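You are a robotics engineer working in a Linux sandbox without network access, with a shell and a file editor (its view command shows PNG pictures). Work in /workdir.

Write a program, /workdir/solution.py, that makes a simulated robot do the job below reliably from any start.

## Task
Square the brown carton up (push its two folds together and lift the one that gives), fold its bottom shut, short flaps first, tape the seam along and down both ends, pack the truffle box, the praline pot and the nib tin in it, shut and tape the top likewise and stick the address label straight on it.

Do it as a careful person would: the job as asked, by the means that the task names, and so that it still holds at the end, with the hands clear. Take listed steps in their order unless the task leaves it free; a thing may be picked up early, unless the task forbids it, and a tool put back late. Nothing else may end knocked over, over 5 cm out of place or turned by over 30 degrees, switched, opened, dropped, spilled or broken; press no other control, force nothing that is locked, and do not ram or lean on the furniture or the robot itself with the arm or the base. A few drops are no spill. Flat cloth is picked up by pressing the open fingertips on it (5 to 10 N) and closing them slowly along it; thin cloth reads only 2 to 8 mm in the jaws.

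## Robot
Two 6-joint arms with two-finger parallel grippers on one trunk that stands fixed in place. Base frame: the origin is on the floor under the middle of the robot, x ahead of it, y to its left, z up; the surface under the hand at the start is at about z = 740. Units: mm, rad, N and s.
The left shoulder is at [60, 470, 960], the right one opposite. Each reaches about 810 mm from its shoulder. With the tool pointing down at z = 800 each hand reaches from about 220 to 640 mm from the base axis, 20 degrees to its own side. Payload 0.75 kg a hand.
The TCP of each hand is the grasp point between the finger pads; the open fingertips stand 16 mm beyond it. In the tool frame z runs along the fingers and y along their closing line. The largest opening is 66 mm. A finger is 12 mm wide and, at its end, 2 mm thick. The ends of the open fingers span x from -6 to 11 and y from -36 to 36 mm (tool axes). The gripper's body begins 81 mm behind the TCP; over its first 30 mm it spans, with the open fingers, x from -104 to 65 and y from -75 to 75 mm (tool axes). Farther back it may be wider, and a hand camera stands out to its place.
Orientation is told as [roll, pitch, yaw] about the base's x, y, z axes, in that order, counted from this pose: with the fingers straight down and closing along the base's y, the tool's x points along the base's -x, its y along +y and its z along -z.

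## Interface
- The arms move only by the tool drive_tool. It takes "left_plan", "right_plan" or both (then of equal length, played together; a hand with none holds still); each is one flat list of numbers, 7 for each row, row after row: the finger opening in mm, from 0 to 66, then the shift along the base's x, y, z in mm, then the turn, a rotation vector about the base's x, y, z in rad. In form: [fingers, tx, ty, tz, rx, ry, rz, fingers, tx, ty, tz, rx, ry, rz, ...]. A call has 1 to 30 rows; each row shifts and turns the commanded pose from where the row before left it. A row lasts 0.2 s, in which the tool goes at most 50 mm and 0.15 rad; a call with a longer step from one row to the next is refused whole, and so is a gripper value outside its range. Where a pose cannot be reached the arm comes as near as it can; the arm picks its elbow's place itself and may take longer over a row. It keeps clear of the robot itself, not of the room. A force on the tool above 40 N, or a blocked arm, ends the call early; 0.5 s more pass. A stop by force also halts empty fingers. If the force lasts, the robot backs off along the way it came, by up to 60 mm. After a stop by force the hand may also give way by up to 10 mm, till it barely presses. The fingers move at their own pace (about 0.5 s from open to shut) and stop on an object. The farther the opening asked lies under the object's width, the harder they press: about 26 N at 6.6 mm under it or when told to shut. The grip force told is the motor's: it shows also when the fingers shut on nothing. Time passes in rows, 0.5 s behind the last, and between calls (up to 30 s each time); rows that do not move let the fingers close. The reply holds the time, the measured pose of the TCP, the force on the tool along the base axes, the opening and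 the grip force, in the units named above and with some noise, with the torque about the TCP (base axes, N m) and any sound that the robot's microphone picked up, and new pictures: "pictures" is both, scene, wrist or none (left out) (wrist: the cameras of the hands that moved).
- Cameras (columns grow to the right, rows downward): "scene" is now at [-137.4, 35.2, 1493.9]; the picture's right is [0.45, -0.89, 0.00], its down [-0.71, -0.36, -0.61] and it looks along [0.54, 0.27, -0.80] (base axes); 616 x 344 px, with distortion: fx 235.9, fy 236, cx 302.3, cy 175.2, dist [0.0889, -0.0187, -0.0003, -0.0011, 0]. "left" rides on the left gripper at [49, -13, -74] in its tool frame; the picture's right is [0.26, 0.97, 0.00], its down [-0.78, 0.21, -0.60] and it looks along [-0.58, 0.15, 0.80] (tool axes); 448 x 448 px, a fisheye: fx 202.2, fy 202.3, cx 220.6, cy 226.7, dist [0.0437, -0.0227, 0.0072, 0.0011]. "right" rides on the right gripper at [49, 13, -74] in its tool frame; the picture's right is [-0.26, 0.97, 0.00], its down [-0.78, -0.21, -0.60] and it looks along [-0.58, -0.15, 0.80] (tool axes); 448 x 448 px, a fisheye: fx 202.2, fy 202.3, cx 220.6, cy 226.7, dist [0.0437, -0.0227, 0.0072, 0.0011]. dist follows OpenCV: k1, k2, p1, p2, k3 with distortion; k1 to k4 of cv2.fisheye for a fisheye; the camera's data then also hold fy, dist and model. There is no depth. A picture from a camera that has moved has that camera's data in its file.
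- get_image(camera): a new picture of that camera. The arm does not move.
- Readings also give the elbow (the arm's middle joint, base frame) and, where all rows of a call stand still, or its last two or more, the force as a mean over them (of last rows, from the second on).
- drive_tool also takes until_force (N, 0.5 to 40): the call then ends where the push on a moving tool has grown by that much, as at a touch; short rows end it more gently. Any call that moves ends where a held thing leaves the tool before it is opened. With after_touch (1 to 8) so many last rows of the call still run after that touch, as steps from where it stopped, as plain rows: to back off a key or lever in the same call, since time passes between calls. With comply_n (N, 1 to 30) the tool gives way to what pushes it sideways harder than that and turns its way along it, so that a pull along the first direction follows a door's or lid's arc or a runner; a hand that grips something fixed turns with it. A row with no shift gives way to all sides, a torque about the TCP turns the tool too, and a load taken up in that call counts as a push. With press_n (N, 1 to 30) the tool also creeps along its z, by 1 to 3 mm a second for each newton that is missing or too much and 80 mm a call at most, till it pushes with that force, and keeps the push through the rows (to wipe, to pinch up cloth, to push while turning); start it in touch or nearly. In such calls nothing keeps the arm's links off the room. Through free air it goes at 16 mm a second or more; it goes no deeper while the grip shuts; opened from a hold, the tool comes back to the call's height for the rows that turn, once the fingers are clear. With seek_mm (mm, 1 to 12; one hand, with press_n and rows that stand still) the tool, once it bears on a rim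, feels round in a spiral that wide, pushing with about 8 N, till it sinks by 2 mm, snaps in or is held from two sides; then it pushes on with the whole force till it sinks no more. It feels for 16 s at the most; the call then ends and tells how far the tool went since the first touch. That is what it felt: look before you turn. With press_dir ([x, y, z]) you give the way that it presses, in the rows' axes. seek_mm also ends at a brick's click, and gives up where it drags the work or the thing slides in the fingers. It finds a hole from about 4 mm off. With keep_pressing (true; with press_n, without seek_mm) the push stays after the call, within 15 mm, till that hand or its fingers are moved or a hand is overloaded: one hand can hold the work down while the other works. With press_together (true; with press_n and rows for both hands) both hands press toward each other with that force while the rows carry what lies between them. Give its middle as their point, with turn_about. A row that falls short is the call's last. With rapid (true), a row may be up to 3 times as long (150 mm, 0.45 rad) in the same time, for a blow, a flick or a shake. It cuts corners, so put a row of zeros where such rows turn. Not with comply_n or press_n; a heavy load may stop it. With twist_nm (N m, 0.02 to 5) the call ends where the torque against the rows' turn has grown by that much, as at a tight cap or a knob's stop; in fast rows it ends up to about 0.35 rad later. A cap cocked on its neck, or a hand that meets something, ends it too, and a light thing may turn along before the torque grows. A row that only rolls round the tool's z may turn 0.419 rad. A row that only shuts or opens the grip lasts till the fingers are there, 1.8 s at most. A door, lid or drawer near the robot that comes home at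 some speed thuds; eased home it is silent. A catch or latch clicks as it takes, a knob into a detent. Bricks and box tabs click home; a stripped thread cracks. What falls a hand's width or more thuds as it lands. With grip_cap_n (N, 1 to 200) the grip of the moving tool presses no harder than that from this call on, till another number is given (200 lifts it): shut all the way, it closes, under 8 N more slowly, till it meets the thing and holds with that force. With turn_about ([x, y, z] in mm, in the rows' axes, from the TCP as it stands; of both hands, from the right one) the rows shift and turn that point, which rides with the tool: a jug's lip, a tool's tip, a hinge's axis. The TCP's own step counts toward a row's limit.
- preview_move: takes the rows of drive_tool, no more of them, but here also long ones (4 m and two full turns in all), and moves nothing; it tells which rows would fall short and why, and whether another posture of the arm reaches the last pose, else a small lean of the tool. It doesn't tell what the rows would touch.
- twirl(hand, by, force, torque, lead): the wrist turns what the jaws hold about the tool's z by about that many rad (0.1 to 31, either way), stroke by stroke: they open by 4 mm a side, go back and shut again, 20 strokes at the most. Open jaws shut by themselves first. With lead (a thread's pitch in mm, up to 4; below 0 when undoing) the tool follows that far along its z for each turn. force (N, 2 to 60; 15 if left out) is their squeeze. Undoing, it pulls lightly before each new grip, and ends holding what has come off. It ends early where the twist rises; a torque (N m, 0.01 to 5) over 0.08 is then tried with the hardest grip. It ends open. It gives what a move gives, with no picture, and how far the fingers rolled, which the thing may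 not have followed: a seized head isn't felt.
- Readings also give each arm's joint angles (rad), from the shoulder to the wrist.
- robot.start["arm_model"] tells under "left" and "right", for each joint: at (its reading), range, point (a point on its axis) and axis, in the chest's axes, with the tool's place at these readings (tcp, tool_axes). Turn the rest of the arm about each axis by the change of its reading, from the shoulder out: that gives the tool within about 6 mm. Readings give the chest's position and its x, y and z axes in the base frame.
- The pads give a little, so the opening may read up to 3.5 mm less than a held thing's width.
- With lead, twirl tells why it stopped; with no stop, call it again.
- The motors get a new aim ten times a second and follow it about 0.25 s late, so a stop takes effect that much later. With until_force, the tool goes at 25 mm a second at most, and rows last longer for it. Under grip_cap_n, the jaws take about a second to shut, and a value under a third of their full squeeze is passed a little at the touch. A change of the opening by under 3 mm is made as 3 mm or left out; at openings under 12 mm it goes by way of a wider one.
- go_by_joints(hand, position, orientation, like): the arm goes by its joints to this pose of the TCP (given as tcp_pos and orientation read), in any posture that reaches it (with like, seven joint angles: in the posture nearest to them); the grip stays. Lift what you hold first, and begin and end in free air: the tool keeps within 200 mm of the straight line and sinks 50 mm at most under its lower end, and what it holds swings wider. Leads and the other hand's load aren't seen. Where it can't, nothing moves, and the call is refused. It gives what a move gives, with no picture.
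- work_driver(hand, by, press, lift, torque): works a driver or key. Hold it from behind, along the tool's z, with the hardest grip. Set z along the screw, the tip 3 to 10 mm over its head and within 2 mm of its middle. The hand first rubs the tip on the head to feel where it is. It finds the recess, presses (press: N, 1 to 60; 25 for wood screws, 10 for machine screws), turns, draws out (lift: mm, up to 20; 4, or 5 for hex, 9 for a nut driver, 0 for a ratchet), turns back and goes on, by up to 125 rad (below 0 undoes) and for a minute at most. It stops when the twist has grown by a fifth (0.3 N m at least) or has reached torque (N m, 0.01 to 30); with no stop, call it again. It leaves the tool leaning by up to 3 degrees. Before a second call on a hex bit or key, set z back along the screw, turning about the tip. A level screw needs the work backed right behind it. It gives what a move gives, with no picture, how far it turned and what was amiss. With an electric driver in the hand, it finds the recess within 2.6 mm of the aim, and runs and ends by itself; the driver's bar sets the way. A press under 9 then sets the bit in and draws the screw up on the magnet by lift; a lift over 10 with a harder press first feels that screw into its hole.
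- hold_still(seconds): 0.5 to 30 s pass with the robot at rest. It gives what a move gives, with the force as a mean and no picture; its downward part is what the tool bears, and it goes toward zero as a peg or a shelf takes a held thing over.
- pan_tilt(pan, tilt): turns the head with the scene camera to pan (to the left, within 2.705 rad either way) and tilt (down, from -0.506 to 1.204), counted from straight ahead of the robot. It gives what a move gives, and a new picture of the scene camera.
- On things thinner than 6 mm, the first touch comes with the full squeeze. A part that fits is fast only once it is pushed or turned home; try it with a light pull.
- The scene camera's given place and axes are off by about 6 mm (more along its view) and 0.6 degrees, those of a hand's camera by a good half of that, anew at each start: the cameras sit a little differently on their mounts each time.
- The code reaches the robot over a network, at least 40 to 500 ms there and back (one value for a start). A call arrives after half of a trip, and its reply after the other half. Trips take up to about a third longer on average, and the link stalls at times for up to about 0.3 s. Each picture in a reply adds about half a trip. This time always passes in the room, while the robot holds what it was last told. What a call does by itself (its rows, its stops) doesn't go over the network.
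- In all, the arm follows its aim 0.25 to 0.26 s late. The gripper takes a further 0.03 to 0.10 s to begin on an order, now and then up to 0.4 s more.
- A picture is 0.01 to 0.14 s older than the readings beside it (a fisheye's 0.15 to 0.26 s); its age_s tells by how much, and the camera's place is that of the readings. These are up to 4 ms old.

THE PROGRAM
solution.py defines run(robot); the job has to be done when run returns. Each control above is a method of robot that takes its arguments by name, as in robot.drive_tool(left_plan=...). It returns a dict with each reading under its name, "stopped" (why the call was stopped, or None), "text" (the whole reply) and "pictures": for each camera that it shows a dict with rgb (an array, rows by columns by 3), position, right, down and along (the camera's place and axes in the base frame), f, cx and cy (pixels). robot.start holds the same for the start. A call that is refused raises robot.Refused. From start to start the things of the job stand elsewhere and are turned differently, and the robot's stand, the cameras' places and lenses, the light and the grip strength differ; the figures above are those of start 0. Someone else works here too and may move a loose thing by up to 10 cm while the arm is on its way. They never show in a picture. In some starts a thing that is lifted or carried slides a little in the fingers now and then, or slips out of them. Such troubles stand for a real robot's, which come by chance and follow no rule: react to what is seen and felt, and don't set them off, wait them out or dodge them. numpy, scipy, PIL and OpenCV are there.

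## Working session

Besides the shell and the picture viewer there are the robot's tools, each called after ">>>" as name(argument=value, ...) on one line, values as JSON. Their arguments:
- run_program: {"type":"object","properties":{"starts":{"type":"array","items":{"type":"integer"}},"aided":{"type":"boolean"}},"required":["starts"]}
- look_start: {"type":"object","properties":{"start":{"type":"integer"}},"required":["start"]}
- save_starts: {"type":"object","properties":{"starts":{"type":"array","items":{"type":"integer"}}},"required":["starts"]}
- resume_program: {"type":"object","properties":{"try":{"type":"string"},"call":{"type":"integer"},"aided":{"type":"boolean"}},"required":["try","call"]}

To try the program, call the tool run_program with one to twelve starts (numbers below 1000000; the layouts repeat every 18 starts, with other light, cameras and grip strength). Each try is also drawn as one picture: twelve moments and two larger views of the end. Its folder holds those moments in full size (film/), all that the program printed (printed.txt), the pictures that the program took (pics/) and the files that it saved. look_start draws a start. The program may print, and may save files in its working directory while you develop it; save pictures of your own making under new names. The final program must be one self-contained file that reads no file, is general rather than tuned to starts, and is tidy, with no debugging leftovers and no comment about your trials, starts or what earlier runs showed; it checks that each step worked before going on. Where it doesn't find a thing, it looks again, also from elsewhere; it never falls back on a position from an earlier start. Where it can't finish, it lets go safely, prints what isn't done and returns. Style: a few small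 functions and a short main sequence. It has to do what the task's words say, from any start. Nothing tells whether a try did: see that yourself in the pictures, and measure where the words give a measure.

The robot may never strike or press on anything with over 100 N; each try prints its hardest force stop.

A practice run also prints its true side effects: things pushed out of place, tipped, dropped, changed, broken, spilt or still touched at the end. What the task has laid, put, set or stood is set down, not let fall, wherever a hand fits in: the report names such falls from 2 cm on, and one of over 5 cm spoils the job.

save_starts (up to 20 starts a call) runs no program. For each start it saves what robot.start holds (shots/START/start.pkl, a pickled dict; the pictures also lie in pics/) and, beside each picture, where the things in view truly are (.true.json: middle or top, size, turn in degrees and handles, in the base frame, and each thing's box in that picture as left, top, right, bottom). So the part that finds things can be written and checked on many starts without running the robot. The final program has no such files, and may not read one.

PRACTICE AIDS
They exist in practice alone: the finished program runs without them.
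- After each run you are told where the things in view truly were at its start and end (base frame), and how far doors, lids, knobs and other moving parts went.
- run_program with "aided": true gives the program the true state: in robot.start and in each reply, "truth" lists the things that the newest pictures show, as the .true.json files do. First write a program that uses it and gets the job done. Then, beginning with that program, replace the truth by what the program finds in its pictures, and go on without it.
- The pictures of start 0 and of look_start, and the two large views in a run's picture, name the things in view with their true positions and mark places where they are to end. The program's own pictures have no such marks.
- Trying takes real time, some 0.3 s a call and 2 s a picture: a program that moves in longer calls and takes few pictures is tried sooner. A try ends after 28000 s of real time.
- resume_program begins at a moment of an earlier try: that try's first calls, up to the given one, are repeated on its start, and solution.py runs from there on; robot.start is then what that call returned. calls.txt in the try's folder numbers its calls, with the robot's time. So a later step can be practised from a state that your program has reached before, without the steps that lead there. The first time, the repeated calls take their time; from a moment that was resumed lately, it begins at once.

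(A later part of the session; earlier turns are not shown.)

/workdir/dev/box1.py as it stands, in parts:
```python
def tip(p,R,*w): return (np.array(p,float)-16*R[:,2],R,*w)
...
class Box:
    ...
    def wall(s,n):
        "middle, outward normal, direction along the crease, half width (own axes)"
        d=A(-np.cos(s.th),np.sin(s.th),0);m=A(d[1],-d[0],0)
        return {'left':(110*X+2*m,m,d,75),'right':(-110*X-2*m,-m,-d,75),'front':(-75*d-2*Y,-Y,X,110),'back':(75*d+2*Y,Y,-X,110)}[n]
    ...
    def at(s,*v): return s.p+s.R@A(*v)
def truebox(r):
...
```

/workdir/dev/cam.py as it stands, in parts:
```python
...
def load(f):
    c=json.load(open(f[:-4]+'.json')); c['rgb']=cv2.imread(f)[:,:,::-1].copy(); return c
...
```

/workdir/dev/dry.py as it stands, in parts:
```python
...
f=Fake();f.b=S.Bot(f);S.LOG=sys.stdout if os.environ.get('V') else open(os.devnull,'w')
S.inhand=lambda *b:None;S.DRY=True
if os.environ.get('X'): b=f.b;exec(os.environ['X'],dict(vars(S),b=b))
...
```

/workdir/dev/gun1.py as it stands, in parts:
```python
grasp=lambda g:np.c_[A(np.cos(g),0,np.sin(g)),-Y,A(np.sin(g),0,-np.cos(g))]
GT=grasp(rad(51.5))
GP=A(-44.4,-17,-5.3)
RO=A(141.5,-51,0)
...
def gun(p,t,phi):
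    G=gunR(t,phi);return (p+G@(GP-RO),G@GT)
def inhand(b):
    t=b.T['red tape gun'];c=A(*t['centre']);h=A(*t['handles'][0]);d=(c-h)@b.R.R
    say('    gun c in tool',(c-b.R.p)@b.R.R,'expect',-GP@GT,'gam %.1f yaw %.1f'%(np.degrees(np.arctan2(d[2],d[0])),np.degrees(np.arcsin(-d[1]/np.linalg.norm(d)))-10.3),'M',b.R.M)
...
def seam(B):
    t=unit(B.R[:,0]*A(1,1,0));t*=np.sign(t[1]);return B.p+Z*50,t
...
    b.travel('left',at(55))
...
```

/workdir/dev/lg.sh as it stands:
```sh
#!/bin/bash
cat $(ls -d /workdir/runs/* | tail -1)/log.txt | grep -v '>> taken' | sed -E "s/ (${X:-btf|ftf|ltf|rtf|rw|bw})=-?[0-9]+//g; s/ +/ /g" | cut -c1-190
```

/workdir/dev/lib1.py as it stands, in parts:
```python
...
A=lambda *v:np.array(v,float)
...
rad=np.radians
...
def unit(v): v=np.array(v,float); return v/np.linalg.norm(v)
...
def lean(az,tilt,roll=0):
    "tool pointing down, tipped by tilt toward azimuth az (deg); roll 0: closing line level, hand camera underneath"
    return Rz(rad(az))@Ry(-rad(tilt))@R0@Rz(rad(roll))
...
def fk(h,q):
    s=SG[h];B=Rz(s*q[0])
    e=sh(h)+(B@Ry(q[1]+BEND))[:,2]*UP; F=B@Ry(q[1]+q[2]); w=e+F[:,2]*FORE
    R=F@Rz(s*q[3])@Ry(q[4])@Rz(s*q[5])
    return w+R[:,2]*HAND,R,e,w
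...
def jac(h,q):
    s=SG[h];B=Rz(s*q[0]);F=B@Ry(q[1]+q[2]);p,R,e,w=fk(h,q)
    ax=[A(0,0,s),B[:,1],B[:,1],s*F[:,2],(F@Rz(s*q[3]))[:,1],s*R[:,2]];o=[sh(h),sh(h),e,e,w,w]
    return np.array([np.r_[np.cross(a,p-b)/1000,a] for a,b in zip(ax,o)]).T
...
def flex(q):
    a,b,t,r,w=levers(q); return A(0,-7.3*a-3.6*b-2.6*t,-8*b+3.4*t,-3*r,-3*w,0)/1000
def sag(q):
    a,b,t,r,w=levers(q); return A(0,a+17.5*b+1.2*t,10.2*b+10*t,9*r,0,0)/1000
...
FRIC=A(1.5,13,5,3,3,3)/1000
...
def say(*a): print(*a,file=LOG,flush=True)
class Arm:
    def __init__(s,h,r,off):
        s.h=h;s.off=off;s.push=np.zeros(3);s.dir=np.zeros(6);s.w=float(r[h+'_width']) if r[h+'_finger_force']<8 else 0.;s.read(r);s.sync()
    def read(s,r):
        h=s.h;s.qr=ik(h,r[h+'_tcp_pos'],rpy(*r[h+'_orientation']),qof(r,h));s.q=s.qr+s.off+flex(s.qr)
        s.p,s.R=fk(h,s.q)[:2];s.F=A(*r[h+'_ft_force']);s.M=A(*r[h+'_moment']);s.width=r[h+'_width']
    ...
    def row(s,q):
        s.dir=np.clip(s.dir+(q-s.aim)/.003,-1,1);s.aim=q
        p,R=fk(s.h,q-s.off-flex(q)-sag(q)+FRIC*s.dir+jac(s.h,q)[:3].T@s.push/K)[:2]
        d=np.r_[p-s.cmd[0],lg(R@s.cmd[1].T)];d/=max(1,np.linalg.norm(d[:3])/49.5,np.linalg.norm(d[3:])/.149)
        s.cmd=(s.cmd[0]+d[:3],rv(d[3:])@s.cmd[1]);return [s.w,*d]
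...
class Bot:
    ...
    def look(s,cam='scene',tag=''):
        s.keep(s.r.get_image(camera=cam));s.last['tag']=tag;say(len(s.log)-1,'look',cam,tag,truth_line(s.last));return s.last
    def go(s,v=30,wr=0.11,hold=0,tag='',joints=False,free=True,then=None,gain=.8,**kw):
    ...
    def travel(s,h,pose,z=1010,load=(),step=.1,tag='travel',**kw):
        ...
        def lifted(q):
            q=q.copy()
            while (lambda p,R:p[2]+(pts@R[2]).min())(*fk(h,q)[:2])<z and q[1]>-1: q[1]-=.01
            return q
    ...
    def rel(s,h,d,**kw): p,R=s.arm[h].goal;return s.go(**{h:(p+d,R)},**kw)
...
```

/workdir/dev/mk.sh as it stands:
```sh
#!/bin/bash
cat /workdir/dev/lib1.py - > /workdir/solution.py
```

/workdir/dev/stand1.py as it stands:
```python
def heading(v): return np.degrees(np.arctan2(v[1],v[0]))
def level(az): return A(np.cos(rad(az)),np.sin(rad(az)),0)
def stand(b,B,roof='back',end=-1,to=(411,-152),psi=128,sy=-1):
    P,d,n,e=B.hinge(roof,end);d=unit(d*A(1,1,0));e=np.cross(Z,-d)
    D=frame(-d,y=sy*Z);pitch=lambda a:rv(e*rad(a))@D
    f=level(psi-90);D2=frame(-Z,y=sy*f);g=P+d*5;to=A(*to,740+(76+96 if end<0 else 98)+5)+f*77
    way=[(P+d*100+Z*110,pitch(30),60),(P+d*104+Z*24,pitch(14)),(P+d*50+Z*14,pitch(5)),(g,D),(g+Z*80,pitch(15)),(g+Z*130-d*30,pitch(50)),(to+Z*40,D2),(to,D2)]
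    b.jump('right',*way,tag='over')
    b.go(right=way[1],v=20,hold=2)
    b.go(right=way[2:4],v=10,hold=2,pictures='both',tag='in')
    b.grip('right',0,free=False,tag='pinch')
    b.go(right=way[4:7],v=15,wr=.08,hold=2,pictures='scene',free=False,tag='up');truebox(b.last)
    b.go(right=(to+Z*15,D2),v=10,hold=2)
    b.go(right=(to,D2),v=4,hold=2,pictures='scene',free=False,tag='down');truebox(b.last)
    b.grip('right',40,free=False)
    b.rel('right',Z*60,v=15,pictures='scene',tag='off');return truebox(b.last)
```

```bash
cd /workdir
tail -2 runs/038_start0/calls.txt
python3 - <<'E'
s=open('/workdir/dev/gun1.py').read()
a=s.index("def holddown")
s=s[:a]+'''def holddown(b,B,s=8,f=9):
    c,t=seam(B);R=lean(heading(-t),50,0);at=lambda z:tip(c+t*s+Z*z,R,66)
    b.travel('left',at(55))
    b.go(left=at(36),v=6,hold=1)
    for z,k in((22,.3),(10,.7),(3,1)): b.L.push=-Z*f*k;b.go(left=at(z),v=5,hold=1,free=False)
    b.go(left=at(3),hold=2,pictures='scene',tag='hold',free=False);return truebox(b.last)
GUNPTS=[(RO-GP)@GT+Z*20,(A(35,7.5,0)-GP)@GT+Z*50]
'''
open('/workdir/dev/gun1.py','w').write(s)
E
cat > dev/e24.py <<'E'
def main(b):
    B=truebox(b.look());B=holddown(b,B);c,t=seam(B);e=c-t*114;f=c+t*114;w=np.cross(Z,t)
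    P=40
    b.travel('right',gun(e-t*50+Z*10,t,P),z=930,load=GUNPTS,step=.07,pictures='both');inhand(b)
    b.go(right=gun(e-t*35-Z*45,t,P),v=15,hold=2)
    b.go(right=gun(e-t*17-Z*45,t,P),v=5,hold=2,pictures='both',tag='touch');inhand(b)
    z=-45
    for k in (1.5,3,4.5):
        b.R.push=t*k
        b.go(right=gun(e-t*12+Z*z,t,P),hold=3,free=False,tag='f%g'%k);z+=13
        b.go(right=gun(e-t*12+Z*z,t,P),v=4,hold=2,pictures='both',free=False,tag='f%g'%k)
    inhand(b);b.R.push=0*Z
    b.go(right=gun(e-t*14+Z*15,t,P),v=4,hold=2,pictures='scene',free=False,tag='up')
    b.go(right=gun(e+t*15+Z*15,t,P),v=4,hold=2,pictures='scene',free=False,tag='over')
    b.R.push=-Z*4
    for s,P in((15,40),(50,30),(85,20)): b.go(right=gun(e+t*s+Z*12,t,P),v=5,wr=.04,hold=2,pictures='scene',free=False,tag='s%d'%s)
    inhand(b);b.look('left')
    b.L.push=0*Z;b.rel('left',Z*50+t*30,v=8,pictures='both',tag='Loff',free=False);truebox(b.last)
    R=lean(heading(-t)-45,50);at=lambda z:tip(c+t*60-w*58+Z*z,R,0)
    b.go(left=at(40),v=15,hold=1);b.go(left=at(8),v=6,hold=1);b.L.push=-Z*7;b.go(left=at(3),v=3,hold=2,free=False,pictures='scene',tag='Lhold')
    for s,P in((130,0),(175,-25),(215,-45)): b.go(right=gun(e+t*s+Z*12,t,P),v=5,wr=.04,hold=2,pictures='scene',free=False,tag='s%d'%s)
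    inhand(b);b.R.push=0*Z
    b.go(right=gun(f+t*16+Z*13,t,P),v=4,hold=2,pictures='scene',free=False,tag='out')
    b.go(right=gun(f+t*16-Z*12,t,P),v=4,hold=2,pictures='scene',free=False,tag='down')
    b.R.push=-t*3
    for z in(-12,-32,-52): b.go(right=gun(f+t*12+Z*z,t,P),v=4,hold=2,pictures='scene',free=False,tag='z%d'%z)
    inhand(b);truebox(b.last)
    for P in(-33,-22,-12):
        b.go(right=gun(f+t*(23*np.cos(rad(P))+13.5*np.sin(rad(P)))-Z*53,t,P),v=4,wr=.04,hold=2,pictures='scene',free=False,tag='P%d'%P)
    b.R.push=0*Z
    b.go(right=gun(f+t*45-Z*45,t,P),v=5,hold=2,pictures='scene',free=False,tag='off')
    b.go(right=gun(f+t*45+Z*40,t,P),v=8,hold=2,pictures='scene',free=False,tag='off')
E
cat dev/box1.py dev/stand1.py dev/fold1.py dev/gun1.py dev/e24.py | dev/mk.sh;  python3 dev/dry.py 038 32 | cut -c 1-120
```

```text
102 238.8 s drive_tool
103 242.6 s drive_tool
ok
```

>>> resume_program(try="038_start0", call=103, aided=true)

```text
start 0: the program ran to its end; ended at 343 s after 42 calls; force stops 0; side effects: order box back bottom is still touched; order gun is still touched; picture: runs/039_start0/film.png
truly, at the start (base frame, mm): truffle box middle [578.0, 88.0, 757.0], turned 3.0 degrees; brown carton inside top [438.0, -55.0, 818.0], turned -90.0 degrees; praline pot middle [405.0, 134.0, 773.0], turned 6.0 degrees; nib tin middle [380.0, 346.0, 776.0], turned 5.0 degrees; address label middle [615.0, 200.0, 815.0], turned -90.0 degrees; brown carton left bottom flap middle [398.0, -20.0, 748.0], turned to 0.0 degrees (shut 90.0, open 0.0); brown carton front bottom flap middle [394.0, -55.0, 742.0], turned to 0.0 degrees (shut 90.0, open 0.0); brown carton back bottom flap middle [394.0, -205.0, 751.0], turned to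 0.0 degrees (shut 90.0, open 0.0); brown carton left wall middle [480.0, -20.0, 748.0], turned to 2.0 degrees (shut 90.0, open 0.0); brown carton back wall middle [480.0, -205.0, 751.0], turned to 178.0 degrees (shut 90.0, open 0.0); brown carton left top flap middle [562.0, -20.0, 748.0], turned to 0.0 degrees (shut 90.0, open 0.0); brown carton front top flap middle [566.0, -55.0, 742.0], turned to 0.0 degrees (shut 90.0, open 0.0)
truly, at the end (base frame, mm): brown carton middle [345.0, -185.0, 864.0], turned -53.0 degrees; truffle box middle [578.0, 88.0, 757.0], turned 3.0 degrees; brown carton inside top [407.0, -139.0, 906.0], turned -53.0 degrees; praline pot middle [405.0, 134.0, 773.0], turned 6.0 degrees; nib tin middle [380.0, 346.0, 776.0], turned 5.0 degrees; address label middle [615.0, 200.0, 815.0], turned -90.0 degrees; red tape gun middle [322.0, -18.0, 1106.0], turned -44.0 degrees; brown carton left bottom flap middle [363.0, -80.0, 908.0], turned to 90.0 degrees (shut 90.0, open 0.0); brown carton back bottom flap middle [438.0, -116.0, 912.0], turned to 90.3 degrees (shut 90.0, open 0.0); brown carton back wall middle [469.0, -93.0, 864.0], turned to 90.5 degrees (shut 90.0, open 0.0); brown carton left wall middle [340.0, -50.0, 864.0], turned to 89.5 degrees (shut 90.0, open 0.0); brown carton front bottom flap middle [376.0, -162.0, 912.0], turned to 90.2 degrees (shut 90.0, open 0.0); brown carton right bottom flap middle [452.0, -198.0, 908.0], turned to 90.0 degrees (shut 90.0, open 0.0); brown carton left top flap middle [340.0, -50.0, 782.0], turned to -0.0 degrees (shut 90.0, open 0.0); brown carton right wall middle [475.0, -228.0, 864.0], turned to 89.5 degrees (shut 90.0, open 0.0); brown carton front top flap middle [346.0, -185.0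, 778.0], turned to 0.5 degrees (shut 90.0, open 0.0)
truly, parts that move: brown carton left bottom flap turns from 90 (shut) to 0 (open) degrees: 0 at the start, 0 to 90 on the way, 90 at the end; brown carton front bottom flap turns from 90 (shut) to 0 (open) degrees: 0 at the start, 0 to 90.3 on the way, 90.2 at the end; brown carton back bottom flap turns from 90 (shut) to 0 (open) degrees: 0 at the start, 0 to 90.3 on the way, 90.3 at the end; brown carton left wall turns from 90 (shut) to 0 (open) degrees: 2 at the start, 2 to 89.6 on the way, 89.5 at the end; brown carton back wall turns from 90 (shut) to 0 (open) degrees: 178 at the start, 90.4 to 178 on the way, 90.5 at the end; brown carton left top flap turns from 90 (shut) to 0 (open) degrees: 0 at the start, 0 to 0 on the way, -0 at the end; brown carton front top flap turns from 90 (shut) to 0 (open) degrees: 0 at the start, 0 to 0.8 on the way, 0.5 at the end; brown carton right bottom flap turns from 90 (shut) to 0 (open) degrees: 84.5 at the start, 84.4 to 90 on the way, 90 at the end
```

```bash
cd /workdir; X='btf|ltf|rtf|rw|bw|lw|lbf|rbf' dev/lg.sh | sed -E 's/ w0.0//g; s/ c \[.*//; s/expect [^]]*\]//' ; S=228 N=7 W=75 C=[400,-140,940] python3 dev/show.py - scene
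```

```text
1 look scene bbf=52 fbf=52
 box [ 407. -140. 864.] a [-0.6 0.8 -0. ]
3 travel t248 L [ 393 -127 977] e[-1.7 -3.5 -2. ] 0.5d F[-4 7 1] w66.0 | 
4 t249 L [ 395 -123 962] e[ 0.3 -0.2 2. ] 0.2d F[0 0 4] w66.0 | 
5 t251 L [ 395 -123 946] e[-0. 0.5 0.2] 0.4d F[ 1 -2 7] w66.0 | 
6 t252 L [ 395 -121 932] e[-0. 1.9 -2.4] 0.8d F[ 1 -2 10] w66.0 | 
7 t253 L [ 395 -121 928] e[-0.2 2.7 0.3] 0.9d F[ 0 -1 15] w66.0 | 
8 hold t254 L [ 395 -121 928] e[-0.2 2.6 0.3] 0.9d F[ 0 -1 16] w66.0 | bbf=90 fbf=90
 box [ 407. -140. 864.] a [-0.6 0.8 -0. ]
11 travel t267 R [ 598 -386 1047] e[ 1.7 -1.8 2.3] 1.5d F[-10 3 -6] w21.6 | bbf=90 fbf=90
 gun c in tool [ 25.82 -12.78 35.42]  gam 53.3 yaw 0.7 M [-0.09 -0.2 -0.13]
12 t269 R [ 587 -373 984] e[-0.4 -0.7 -5.6] 0.9d F[ 7 -1 -4] w21.6 | 
13 touch t271 R [ 578 -358 991] e[ 0.6 -0.2 1.2] 0.4d F[12 -3 -6] w21.6 | bbf=90 fbf=90
 gun c in tool [ 26.39 -12.27 35.57]  gam 53.0 yaw 0.0 M [-0.13 0.04 0.18]
14 f1.5 t272 R [ 574 -353 991] e[-0.2 0.9 1.1] 1.0d F[13 -3 -5] w21.6 | 
15 f1.5 t274 R [ 573 -353 1003] e[-1.2 0.9 0.7] 1.0d F[ 5 -2 -8] w21.6 | bbf=90 fbf=90
 >> heard: rip
16 f3 t275 R [ 572 -352 1005] e[-1.7 1.9 2.6] 1.3d F[ 7 -5 -7] w21.8 | 
17 f3 t277 R [ 572 -350 1018] e[-2.3 4. 2.1] 2.2d F[ 6 -4 -10] w21.8 | bbf=90 fbf=90
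18 f4.5 t278 R [ 571 -349 1020] e[-2.9 5.2 4.9] 2.7d F[ 8 -6 -6] w22.1 | 
 >> heard: rip
19 f4.5 t280 R [ 571 -345 1034] e[-3.3 9.1 5.7] 3.1d F[ 4 -5 -9] w22.6 | bbf=90 fbf=90
 gun c in tool [ 25.68 -15.49 34.91]  gam 52.9 yaw 4.9 M [-0.57 -0.6 -0.23]
20 up t282 R [ 573 -352 1049] e[-2.1 3.3 -0.1] 0.4d F[ 3 0 -8] w22.1 | bbf=90 fbf=90
21 over t285 R [ 557 -332 1052] e[-0.8 0.3 2.4] 0.2d F[11 0 -4] w22.1 | bbf=90 fbf=90
 >> heard: rip
22 s15 t286 R [ 555 -335 1043] e[-2.8 -2.6 -3.7] 2.1d F[4 0 0] w21.8 | bbf=90 fbf=90
 >> heard: rip
23 s50 t290 R [ 522 -289 1068] e[-1. -3.4 -1.7] 1.7d F[8 1 0] w21.8 | bbf=90 fbf=90
24 s85 t294 R [ 484 -238 1087] e[-1.6 -1.9 -1.8] 1.7d F[ 7 2 -2] w21.8 | bbf=90 fbf=90
 gun c in tool [ 27.85 -11.14 35.54]  gam 53.4 yaw -0.7 M [0.14 0.21 0.09]
25 look left bbf=90 fbf=90
26 Loff t296 L [378 -98 973] e[ 1.4 1. -4. ] 0.6d F[ 6 -11 -1] w66.0 | bbf=90 fbf=90
 box [ 407. -138. 864.] a [-0.6 0.8 -0. ]
27 t299 L [422 -41 960] e[ 2.6 3.2 -4.1] 0.3d F[-8 8 -1] | 
28 t300 L [421 -44 933] e[1.6 0.3 0.9] 0.2d F[ 2 -1 2] | 
29 Lhold t302 L [421 -43 929] e[1.5 2. 1.3] 1.8d F[ 0 0 15] | bbf=90 fbf=90
 >> heard: snap
30 s130 t307 R [ 418 -150 1109] e[-4.5 1. -2.5] 1.9d F[-5 -4 -8] w21.8 | bbf=90 fbf=90
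 >> heard: rip, rip, rip, rip
31 s175 t314 R [ 341 -48 1110] e[-5.1 1.7 0.7] 2.2d F[-2 -8 -2] w21.6 | bbf=90 fbf=90
 >> heard: rip
32 s215 t319 R [ 283 31 1079] e[-3.4 1. -2.2] 3.2d F[ -2 -11 -1] w21.8 | bbf=90 fbf=90
 gun c in tool [ 24.58 -14.07 32.79]  gam 53.5 yaw 1.8 M [-0.27 -0.31 0.12]
33 out t321 R [ 268 56 1085] e[-1.3 1.9 2.7] 1.2d F[ -2 -13 -8] w21.6 | bbf=90 fbf=90
34 down t324 R [ 268 58 1055] e[-1.4 4. -2.9] 0.7d F[ 2 18 -2] w21.6 | bbf=90 fbf=90
35 z-12 t325 R [ 281 48 1058] e[ 9.8 -2.8 0.9] 1.8d F[ 1 19 -1] w21.8 | bbf=90 fbf=90
36 z-32 t327 R [ 281 47 1042] e[10. -3.5 4.5] 1.9d F[ 0 6 -5] w21.8 | bbf=90 fbf=90
37 z-52 t329 R [ 281 47 1020] e[ 9.7 -3.8 2.2] 2.1d F[ 0 5 -2] w21.8 | bbf=90 fbf=90
 gun c in tool [ 26.27 -12.88 33.9 ]  gam 53.6 yaw -0.7 M [ 0.34 0.45 -0.11]
 box [ 407. -139. 864.] a [-0.6 0.8 -0. ]
 >> heard: snap
38 P-33 t332 R [ 298 22 1039] e[ 5.9 -0.4 3.4] 1.7d F[ 1 15 -3] w21.8 | bbf=90 fbf=90
39 P-22 t335 R [ 315 -1 1055] e[4.5 0.1 8.8] 2.0d F[ 1 12 -1] w21.8 | bbf=90 fbf=90
40 P-12 t337 R [ 331 -26 1064] e[ 2.8 -0.5 14.2] 2.4d F[ 0 12 2] w21.8 | bbf=90 fbf=90
41 off t340 R [ 311 -3 1063] e[-2. 2.2 5.2] 0.5d F[-3 -7 -7] w21.8 | bbf=90 fbf=90
42 off t343 R [ 309 -1 1147] e[-3.5 3.6 3.8] 0.5d F[ -2 -9 -10] w21.8 | bbf=90 fbf=90
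```

View /tmp/m.png

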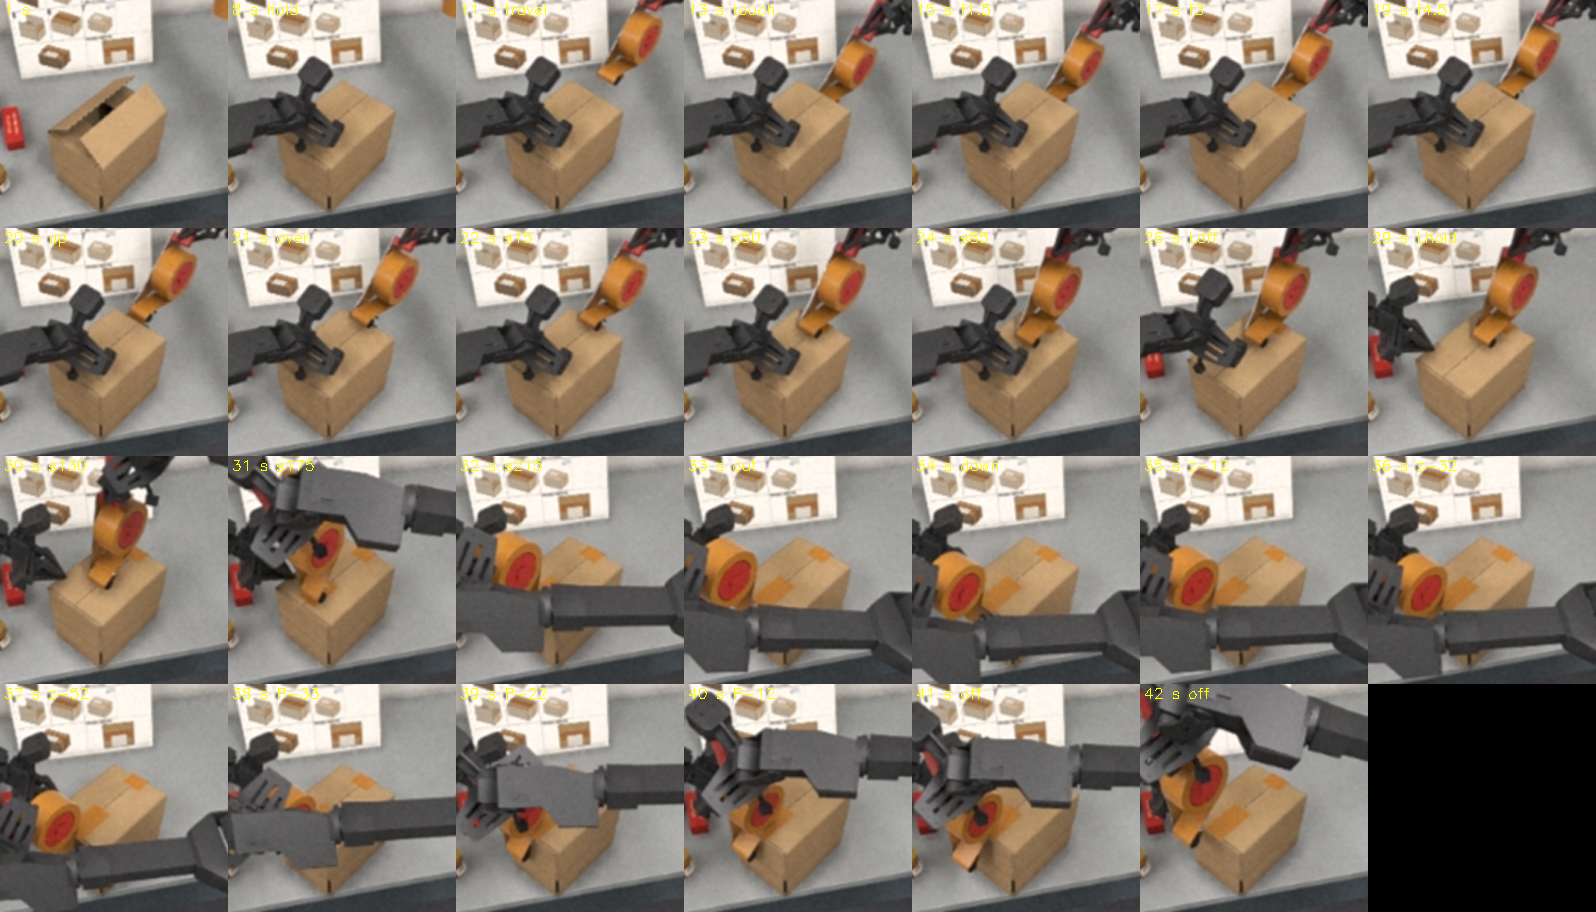

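```bash
cd /workdir; ls runs/039_start0/film/; S=400 N=4 W=55 C=[400,-140,930] python3 dev/show.py - scene,left,right 25 26 42; cp /tmp/m.png /tmp/m2.png
```

```text
00_173s.png
01_203s.png
02_243s.png
03_267s.png
04_277s.png
05_285s.png
06_296s.png
07_314s.png
08_324s.png
09_329s.png
10_337s.png
11_343s.png
```

View /tmp/m2.png

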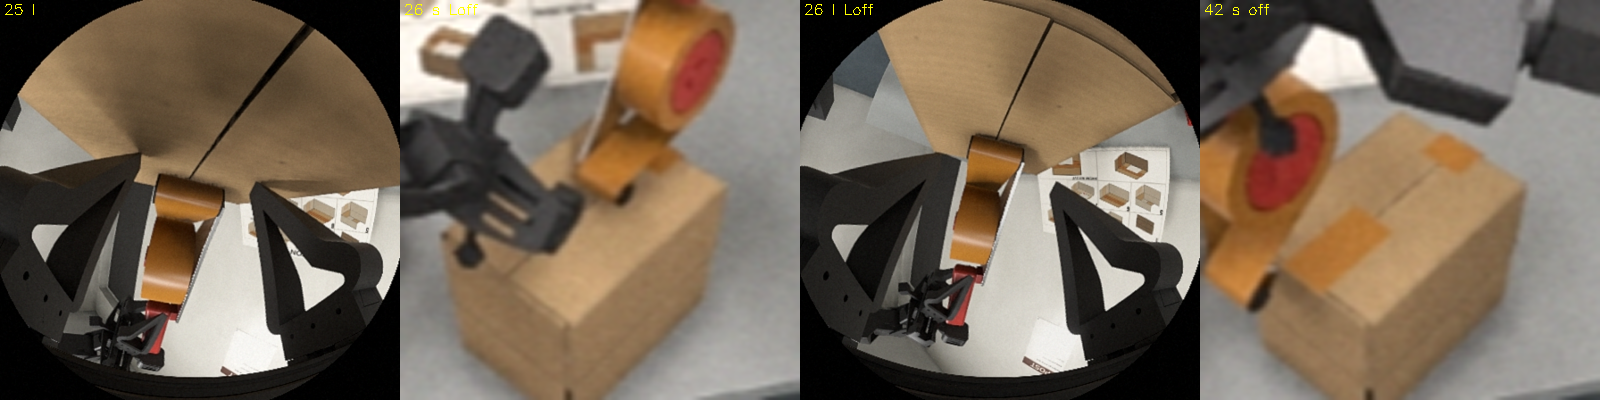

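View /workdir/runs/039_start0/film.png

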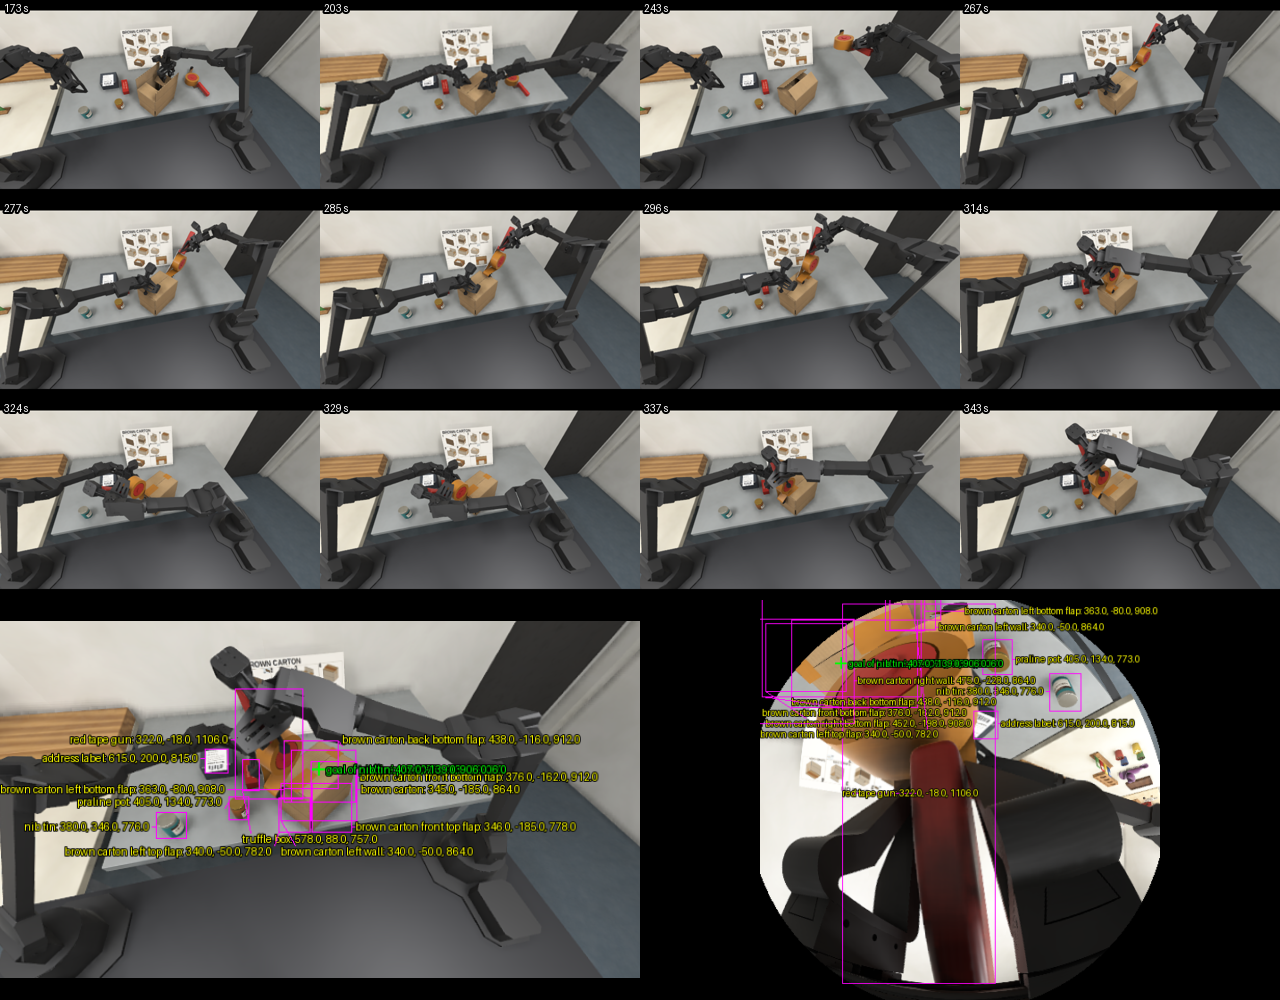

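```bash
cd /workdir; S=390 N=4 W=32 C=[450,-190,930] python3 dev/show.py - scene 19 21 22 23 24 29 30 31; python3 - <<'E'
import pickle,numpy as np,glob
L=pickle.load(open('/workdir/runs/039_start0/log.pkl','rb'))
np.set_printoptions(precision=1,suppress=True)
t=np.array([-.6,.8,0]);w=np.cross([0,0,1],t);c=np.array([407,-139.5,914])
for i in (13,15,17,19,20,21,22,23,24,26,29,30,31,32,33,34,35,36,37,38,39,40,41):
    T={x['name']:x for x in L[i].get('truth') or []};g=T.get('red tape gun')
    if not g: continue
    C=np.array(g['centre']);h=np.array(g['handles'][0]);d=(C-h);d=d/np.linalg.norm(d)
    dd=np.array([d@t,d@w,d[2]]);cc=np.array([(C-c)@t,(C-c)@w,C[2]-c[2]])
    a=np.arctan2(dd[0],-dd[2])+np.radians(10.3);u=np.array([np.sin(a),-np.cos(a)]);v=np.array([-np.cos(a),-np.sin(a)])
    r=cc[[0,2]]+141.5*u-51*v
    print(i,L[i]['tag'],'phi %.1f lat tilt %.1f'%(np.degrees(a),np.degrees(np.arcsin(dd[1]))),'roller s,z',r,'lat %.1f'%(cc[1]+141*dd[1]),{k:g[k] for k in g if k not in('name','centre','handles','box','size')})
E
```

```text
13 touch phi 40.0 lat tilt -1.1 roller s,z [-127.9  -40.5] lat -9.2 {'yaw': 125.0, 'tilt': 91, 'foot_top_z': [790.0, 1107.0]}
15 f1.5 phi 38.3 lat tilt -1.3 roller s,z [-124.7  -32.5] lat -9.0 {'yaw': 124.0, 'tilt': 92, 'foot_top_z': [801.0, 1120.0]}
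17 f3 phi 36.7 lat tilt -1.9 roller s,z [-124.6  -23.1] lat -12.2 {'yaw': 124.0, 'tilt': 92, 'foot_top_z': [813.0, 1136.0]}
19 f4.5 phi 34.4 lat tilt -1.8 roller s,z [-124.7  -10.8] lat -14.3 {'yaw': 124.0, 'tilt': 92, 'foot_top_z': [828.0, 1154.0]}
20 up phi 37.2 lat tilt -1.4 roller s,z [-124.6   10.2] lat -10.4 {'yaw': 124.0, 'tilt': 91, 'foot_top_z': [846.0, 1166.0]}
21 over phi 37.2 lat tilt -1.4 roller s,z [-99.   12.2] lat -9.6 {'yaw': 124.0, 'tilt': 91, 'foot_top_z': [848.0, 1169.0]}
22 s15 phi 40.6 lat tilt -0.6 roller s,z [-93.5  11.9] lat -3.2 {'yaw': 125.0, 'tilt': 90, 'foot_top_z': [842.0, 1157.0]}
23 s50 phi 29.8 lat tilt -0.7 roller s,z [-61.7  11.7] lat -4.5 {'yaw': 125.0, 'tilt': 90, 'foot_top_z': [858.0, 1187.0]}
24 s85 phi 19.8 lat tilt -0.4 roller s,z [-24.8  11.2] lat -2.8 {'yaw': 125.0, 'tilt': 90, 'foot_top_z': [875.0, 1207.0]}
26 Loff phi 20.3 lat tilt -0.7 roller s,z [-23.8  12. ] lat -3.7 {'yaw': 125.0, 'tilt': 90, 'foot_top_z': [875.0, 1207.0]}
29 Lhold phi 19.6 lat tilt -0.9 roller s,z [-26.1  11.8] lat -3.4 {'yaw': 125.0, 'tilt': 91, 'foot_top_z': [876.0, 1207.0]}
30 s130 phi 1.7 lat tilt -0.4 roller s,z [28.6 11.1] lat -2.2 {'yaw': 116.0, 'tilt': 90, 'foot_top_z': [910.0, 1221.0]}
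31 s175 phi -23.5 lat tilt -0.2 roller s,z [73.9 11.9] lat -1.9 {'yaw': -53.0, 'tilt': 90, 'foot_top_z': [910.0, 1241.0]}
32 s215 phi -46.3 lat tilt -1.2 roller s,z [105.2  11.4] lat -7.3 {'yaw': -52.0, 'tilt': 88, 'foot_top_z': [908.0, 1212.0]}
33 out phi -44.6 lat tilt -1.6 roller s,z [137.6  13.4] lat -10.5 {'yaw': -51.0, 'tilt': 91, 'foot_top_z': [910.0, 1218.0]}
34 down phi -45.3 lat tilt -2.0 roller s,z [137.5 -15.8] lat -12.9 {'yaw': -51.0, 'tilt': 91, 'foot_top_z': [881.0, 1187.0]}
35 z-12 phi -43.7 lat tilt -0.6 roller s,z [126.2 -15.6] lat -13.0 {'yaw': -52.0, 'tilt': 91, 'foot_top_z': [882.0, 1191.0]}
36 z-32 phi -43.2 lat tilt -0.6 roller s,z [126.5 -32.1] lat -12.4 {'yaw': -52.0, 'tilt': 91, 'foot_top_z': [865.0, 1176.0]}
37 z-52 phi -43.7 lat tilt -0.6 roller s,z [124.6 -53.6] lat -11.8 {'yaw': -52.0, 'tilt': 91, 'foot_top_z': [843.0, 1153.0]}
38 P-33 phi -31.1 lat tilt -1.1 roller s,z [131.6 -52.5] lat -12.2 {'yaw': -50.0, 'tilt': 92, 'foot_top_z': [844.0, 1173.0]}
39 P-22 phi -20.4 lat tilt -2.4 roller s,z [136.  -45.4] lat -15.3 {'yaw': -46.0, 'tilt': 93, 'foot_top_z': [852.0, 1186.0]}
40 P-12 phi -10.0 lat tilt -2.4 roller s,z [141.1 -39.2] lat -12.6 {'yaw': -37.0, 'tilt': 93, 'foot_top_z': [860.0, 1186.0]}
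41 off phi -9.8 lat tilt -1.1 roller s,z [172.1 -40.1] lat -7.2 {'yaw': -45.0, 'tilt': 91, 'foot_top_z': [860.0, 1185.0]}
```

View /tmp/m.png

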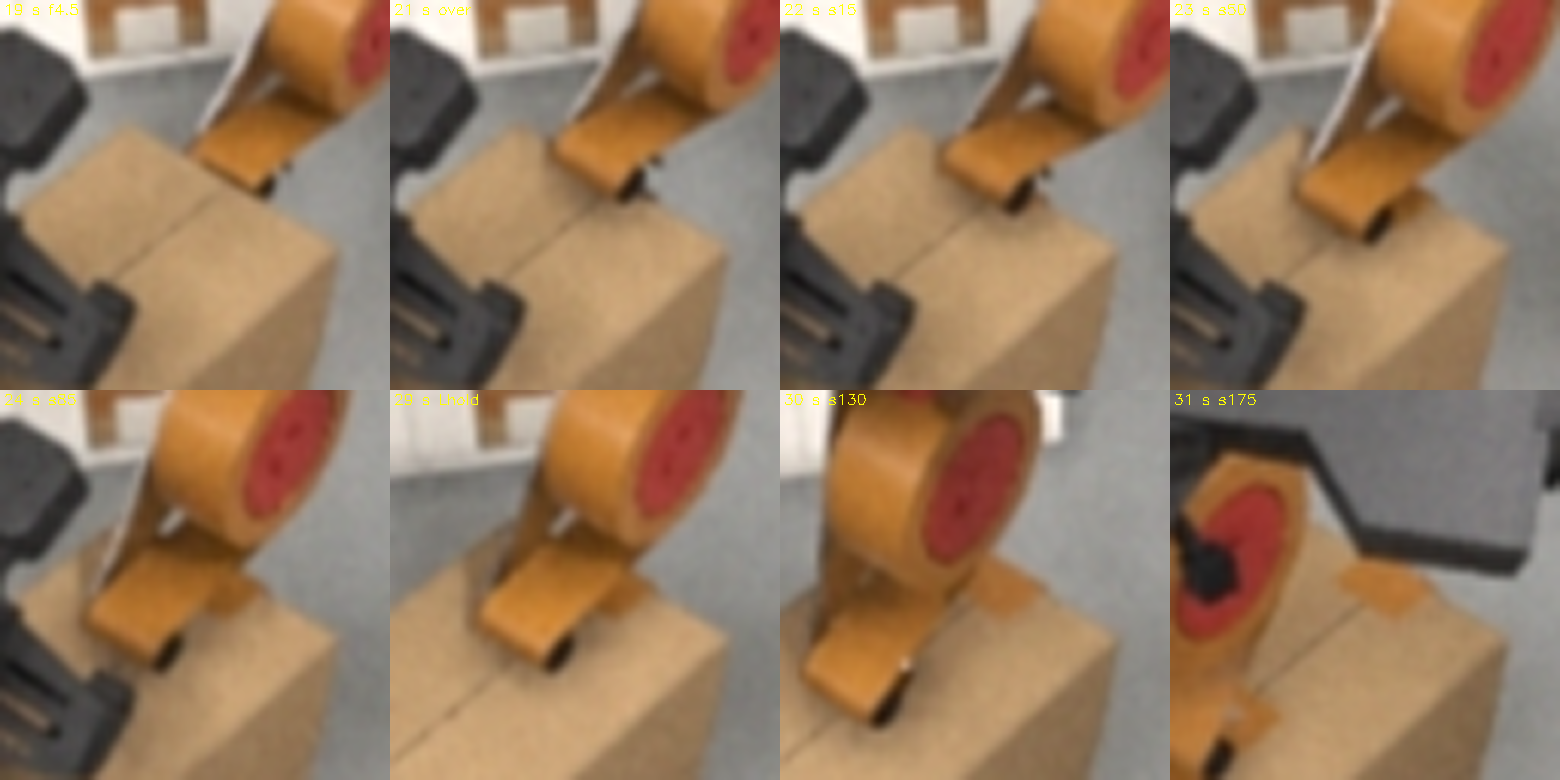

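```bash
cd /workdir
sed -n 104,114p runs/039_start0/calls.txt
python3 - <<'E'
s=open('/workdir/dev/lib1.py').read()
s=s.replace("s.push=np.zeros(3);","s.push=np.zeros(3);s.at=np.zeros(3);s.weight=0;s.com=np.zeros(3);")
s=s.replace("        p,R=fk(s.h,q-s.off-flex(q)-sag(q)+FRIC*s.dir+jac(s.h,q)[:3].T@s.push/K)[:2]","        R=fk(s.h,q)[1];g=Z*s.weight;W=np.r_[s.push+g,(np.cross(R@s.at,s.push)+np.cross(R@s.com,g))/1000]\n        p,R=fk(s.h,q-s.off-flex(q)-sag(q)+FRIC*s.dir+jac(s.h,q).T@W/K)[:2]")
open('/workdir/dev/lib1.py','w').write(s)
s=open('/workdir/dev/gun1.py').read()
s=s.replace("rad(51.5)","rad(53.2)").replace("GP=A(-44.4,-17,-5.3)","GP=A(-44,-12.5,0)")
s+='''def armed(b): b.R.at=(RO-GP)@GT;b.R.com=(A(30,0,0)-GP)@GT;b.R.weight=4
def roller(b,c,t):
    g=b.T['red tape gun'];w=np.cross(Z,t);C=A(*g['centre']);d=unit(C-A(*g['handles'][0]));a=np.arctan2(d@t,-d[2])+rad(10.3)
    r=A((C-c)@t,C[2]-c[2])+141.5*A(np.sin(a),-np.cos(a))+51*A(np.cos(a),np.sin(a))
    say('    phi %.0f s,z %s lat %.1f M %.2f'%(np.degrees(a),r.round(1),(C-c)@w+141*d@w,b.R.M@w))
'''
open('/workdir/dev/gun1.py','w').write(s)
E
cat > dev/e25.py <<'E'
def main(b):
    B=truebox(b.look());B=holddown(b,B);c,t=seam(B);e=c-t*114;f=c+t*114;w=np.cross(Z,t);armed(b)
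    def roll(p,P,tag,**k): b.go(right=gun(p,t,P),**{'v':5,'wr':.05,'hold':1,'free':False,'pictures':'scene','tag':tag,**k});roller(b,c,t)
    P=45
    b.travel('right',gun(e-t*50+Z*10,t,P),z=930,load=GUNPTS,step=.07,pictures='both');inhand(b)
    roll(e-t*35-Z*42,P,'',v=15,free=True,hold=2)
    roll(e-t*18-Z*42,P,'near',free=True,hold=2)
    b.R.push=t*2;roll(e-t*12-Z*42,P,'touch')
    b.R.push=t*4.5
    for z in(-42,-22,-4): roll(e-t*12+Z*z,P,'z%d'%z)
    b.R.push=0*Z
    roll(e-t*13+Z*15,P,'up');roll(e+t*12+Z*15,35,'over')
    b.R.push=-Z*6.5
    for s,P in((12,35),(50,28),(85,20)): roll(e+t*s+Z*12,P,'s%d'%s)
    b.L.push=0*Z;b.rel('left',Z*45+t*30,v=8,tag='Loff',free=False)
    R=lean(heading(-t)-45,50);at=lambda z:tip(c+t*60-w*58+Z*z,R,0)
    b.go(left=at(40),v=15,hold=1);b.go(left=at(8),v=6,hold=1);b.L.push=-Z*9;b.go(left=at(3),v=3,hold=2,free=False,tag='Lhold')
    for s,P in((130,0),(175,-25),(218,-48)): roll(e+t*s+Z*12,P,'s%d'%s)
    b.R.push=0*Z;P=-52
    roll(f+t*14+Z*13,P,'out');roll(f+t*14-Z*8,P,'down')
    b.R.push=-t*4.5
    for z in(-8,-30,-55): roll(f+t*12+Z*z,P,'z%d'%z)
    b.R.push=-t*2.5
    for P in(-42,-34,-26): roll(f+t*max(12,23*np.cos(rad(P))+13.5*np.sin(rad(P)))-Z*55,P,'P%d'%P)
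    b.R.push=0*Z
    roll(f+t*45-Z*50,P,'off');roll(f+t*45+Z*40,P,'off',v=10)
    b.travel('right',gun(e-t*50+Z*100,t,10),z=960,load=GUNPTS,step=.07,pictures='both')
    b.L.push=0*Z;b.rel('left',Z*45,v=8,tag='Loff',free=False)
    b.travel('left',(f+t*130+Z*50,lean(heading(-t),45)),pictures='both');truebox(b.last)
E
cat dev/box1.py dev/stand1.py dev/fold1.py dev/gun1.py dev/e25.py | dev/mk.sh; sed -i 's/^S.inhand=lambda \*b:None/S.inhand=S.roller=lambda *b:None/' dev/dry.py;  python3 dev/dry.py 038 32 | cut -c 1-120
```

```text
104 242.7 s get_image
105 246.9 s drive_tool
106 247.9 s drive_tool
107 249.4 s drive_tool
108 250.8 s drive_tool
109 252.2 s drive_tool
110 253.3 s drive_tool
111 254.5 s drive_tool
112 261.1 s drive_tool
113 266.1 s drive_tool
114 267.1 s drive_tool
ok
```

>>> resume_program(try="038_start0", call=103, aided=true)

```text
start 0: the program ran to its end; ended at 351 s after 45 calls; force stops 0; side effects: order gun is still touched; picture: runs/040_start0/film.png
truly, at the start (base frame, mm): truffle box middle [578.0, 88.0, 757.0], turned 3.0 degrees; brown carton inside top [438.0, -55.0, 818.0], turned -90.0 degrees; praline pot middle [405.0, 134.0, 773.0], turned 6.0 degrees; nib tin middle [380.0, 346.0, 776.0], turned 5.0 degrees; address label middle [615.0, 200.0, 815.0], turned -90.0 degrees; brown carton left bottom flap middle [398.0, -20.0, 748.0], turned to 0.0 degrees (shut 90.0, open 0.0); brown carton front bottom flap middle [394.0, -55.0, 742.0], turned to 0.0 degrees (shut 90.0, open 0.0); brown carton back bottom flap middle [394.0, -205.0, 751.0], turned to 0.0 degrees (shut 90.0, open 0.0); brown carton left wall middle [480.0, -20.0, 748.0], turned to 2.0 degrees (shut 90.0, open 0.0); brown carton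 back wall middle [480.0, -205.0, 751.0], turned to 178.0 degrees (shut 90.0, open 0.0); brown carton left top flap middle [562.0, -20.0, 748.0], turned to 0.0 degrees (shut 90.0, open 0.0); brown carton front top flap middle [566.0, -55.0, 742.0], turned to 0.0 degrees (shut 90.0, open 0.0)
truly, at the end (base frame, mm): brown carton middle [343.0, -185.0, 864.0], turned -53.0 degrees; truffle box middle [578.0, 88.0, 757.0], turned 3.0 degrees; brown carton inside top [405.0, -139.0, 906.0], turned -53.0 degrees; praline pot middle [405.0, 134.0, 773.0], turned 6.0 degrees; nib tin middle [380.0, 346.0, 776.0], turned 5.0 degrees; address label middle [615.0, 200.0, 815.0], turned -90.0 degrees; red tape gun middle [545.0, -328.0, 1147.0], turned 133.0 degrees; brown carton left wall middle [338.0, -50.0, 864.0], turned to 89.5 degrees (shut 90.0, open 0.0); brown carton left bottom flap middle [361.0, -80.0, 908.0], turned to 90.0 degrees (shut 90.0, open 0.0); brown carton left top flap middle [338.0, -50.0, 782.0], turned to -0.0 degrees (shut 90.0, open 0.0); brown carton front bottom flap middle [374.0, -162.0, 912.0], turned to 90.3 degrees (shut 90.0, open 0.0); brown carton back bottom flap middle [436.0, -116.0, 912.0], turned to 90.3 degrees (shut 90.0, open 0.0); brown carton back wall middle [467.0, -94.0, 864.0], turned to 90.5 degrees (shut 90.0, open 0.0); brown carton right bottom flap middle [449.0, -198.0, 908.0], turned to 90.0 degrees (shut 90.0, open 0.0); brown carton front top flap middle [344.0, -184.0, 778.0], turned to 1.6 degrees (shut 90.0, open 0.0); brown carton back top flap middle [467.0, -93.0, 778.0], turned to -0.4 degrees (shut 90.0, open 0.0)
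truly, parts that move: brown carton left bottom flap turns from 90 (shut) to 0 (open) degrees: 0 at the start, 0 to 90 on the way, 90 at the end; brown carton front bottom flap turns from 90 (shut) to 0 (open) degrees: 0 at the start, 0 to 90.3 on the way, 90.3 at the end; brown carton back bottom flap turns from 90 (shut) to 0 (open) degrees: 0 at the start, 0 to 90.3 on the way, 90.3 at the end; brown carton left wall turns from 90 (shut) to 0 (open) degrees: 2 at the start, 2 to 89.5 on the way, 89.5 at the end; brown carton back wall turns from 90 (shut) to 0 (open) degrees: 178 at the start, 90.5 to 178 on the way, 90.5 at the end; brown carton left top flap turns from 90 (shut) to 0 (open) degrees: 0 at the start, 0 to 0 on the way, -0 at the end; brown carton front top flap turns from 90 (shut) to 0 (open) degrees: 0 at the start, 0 to 2.8 on the way, 1.6 at the end; brown carton right bottom flap turns from 90 (shut) to 0 (open) degrees: 87.5 at the start, 87.5 to 90 on the way, 90 at the end
```

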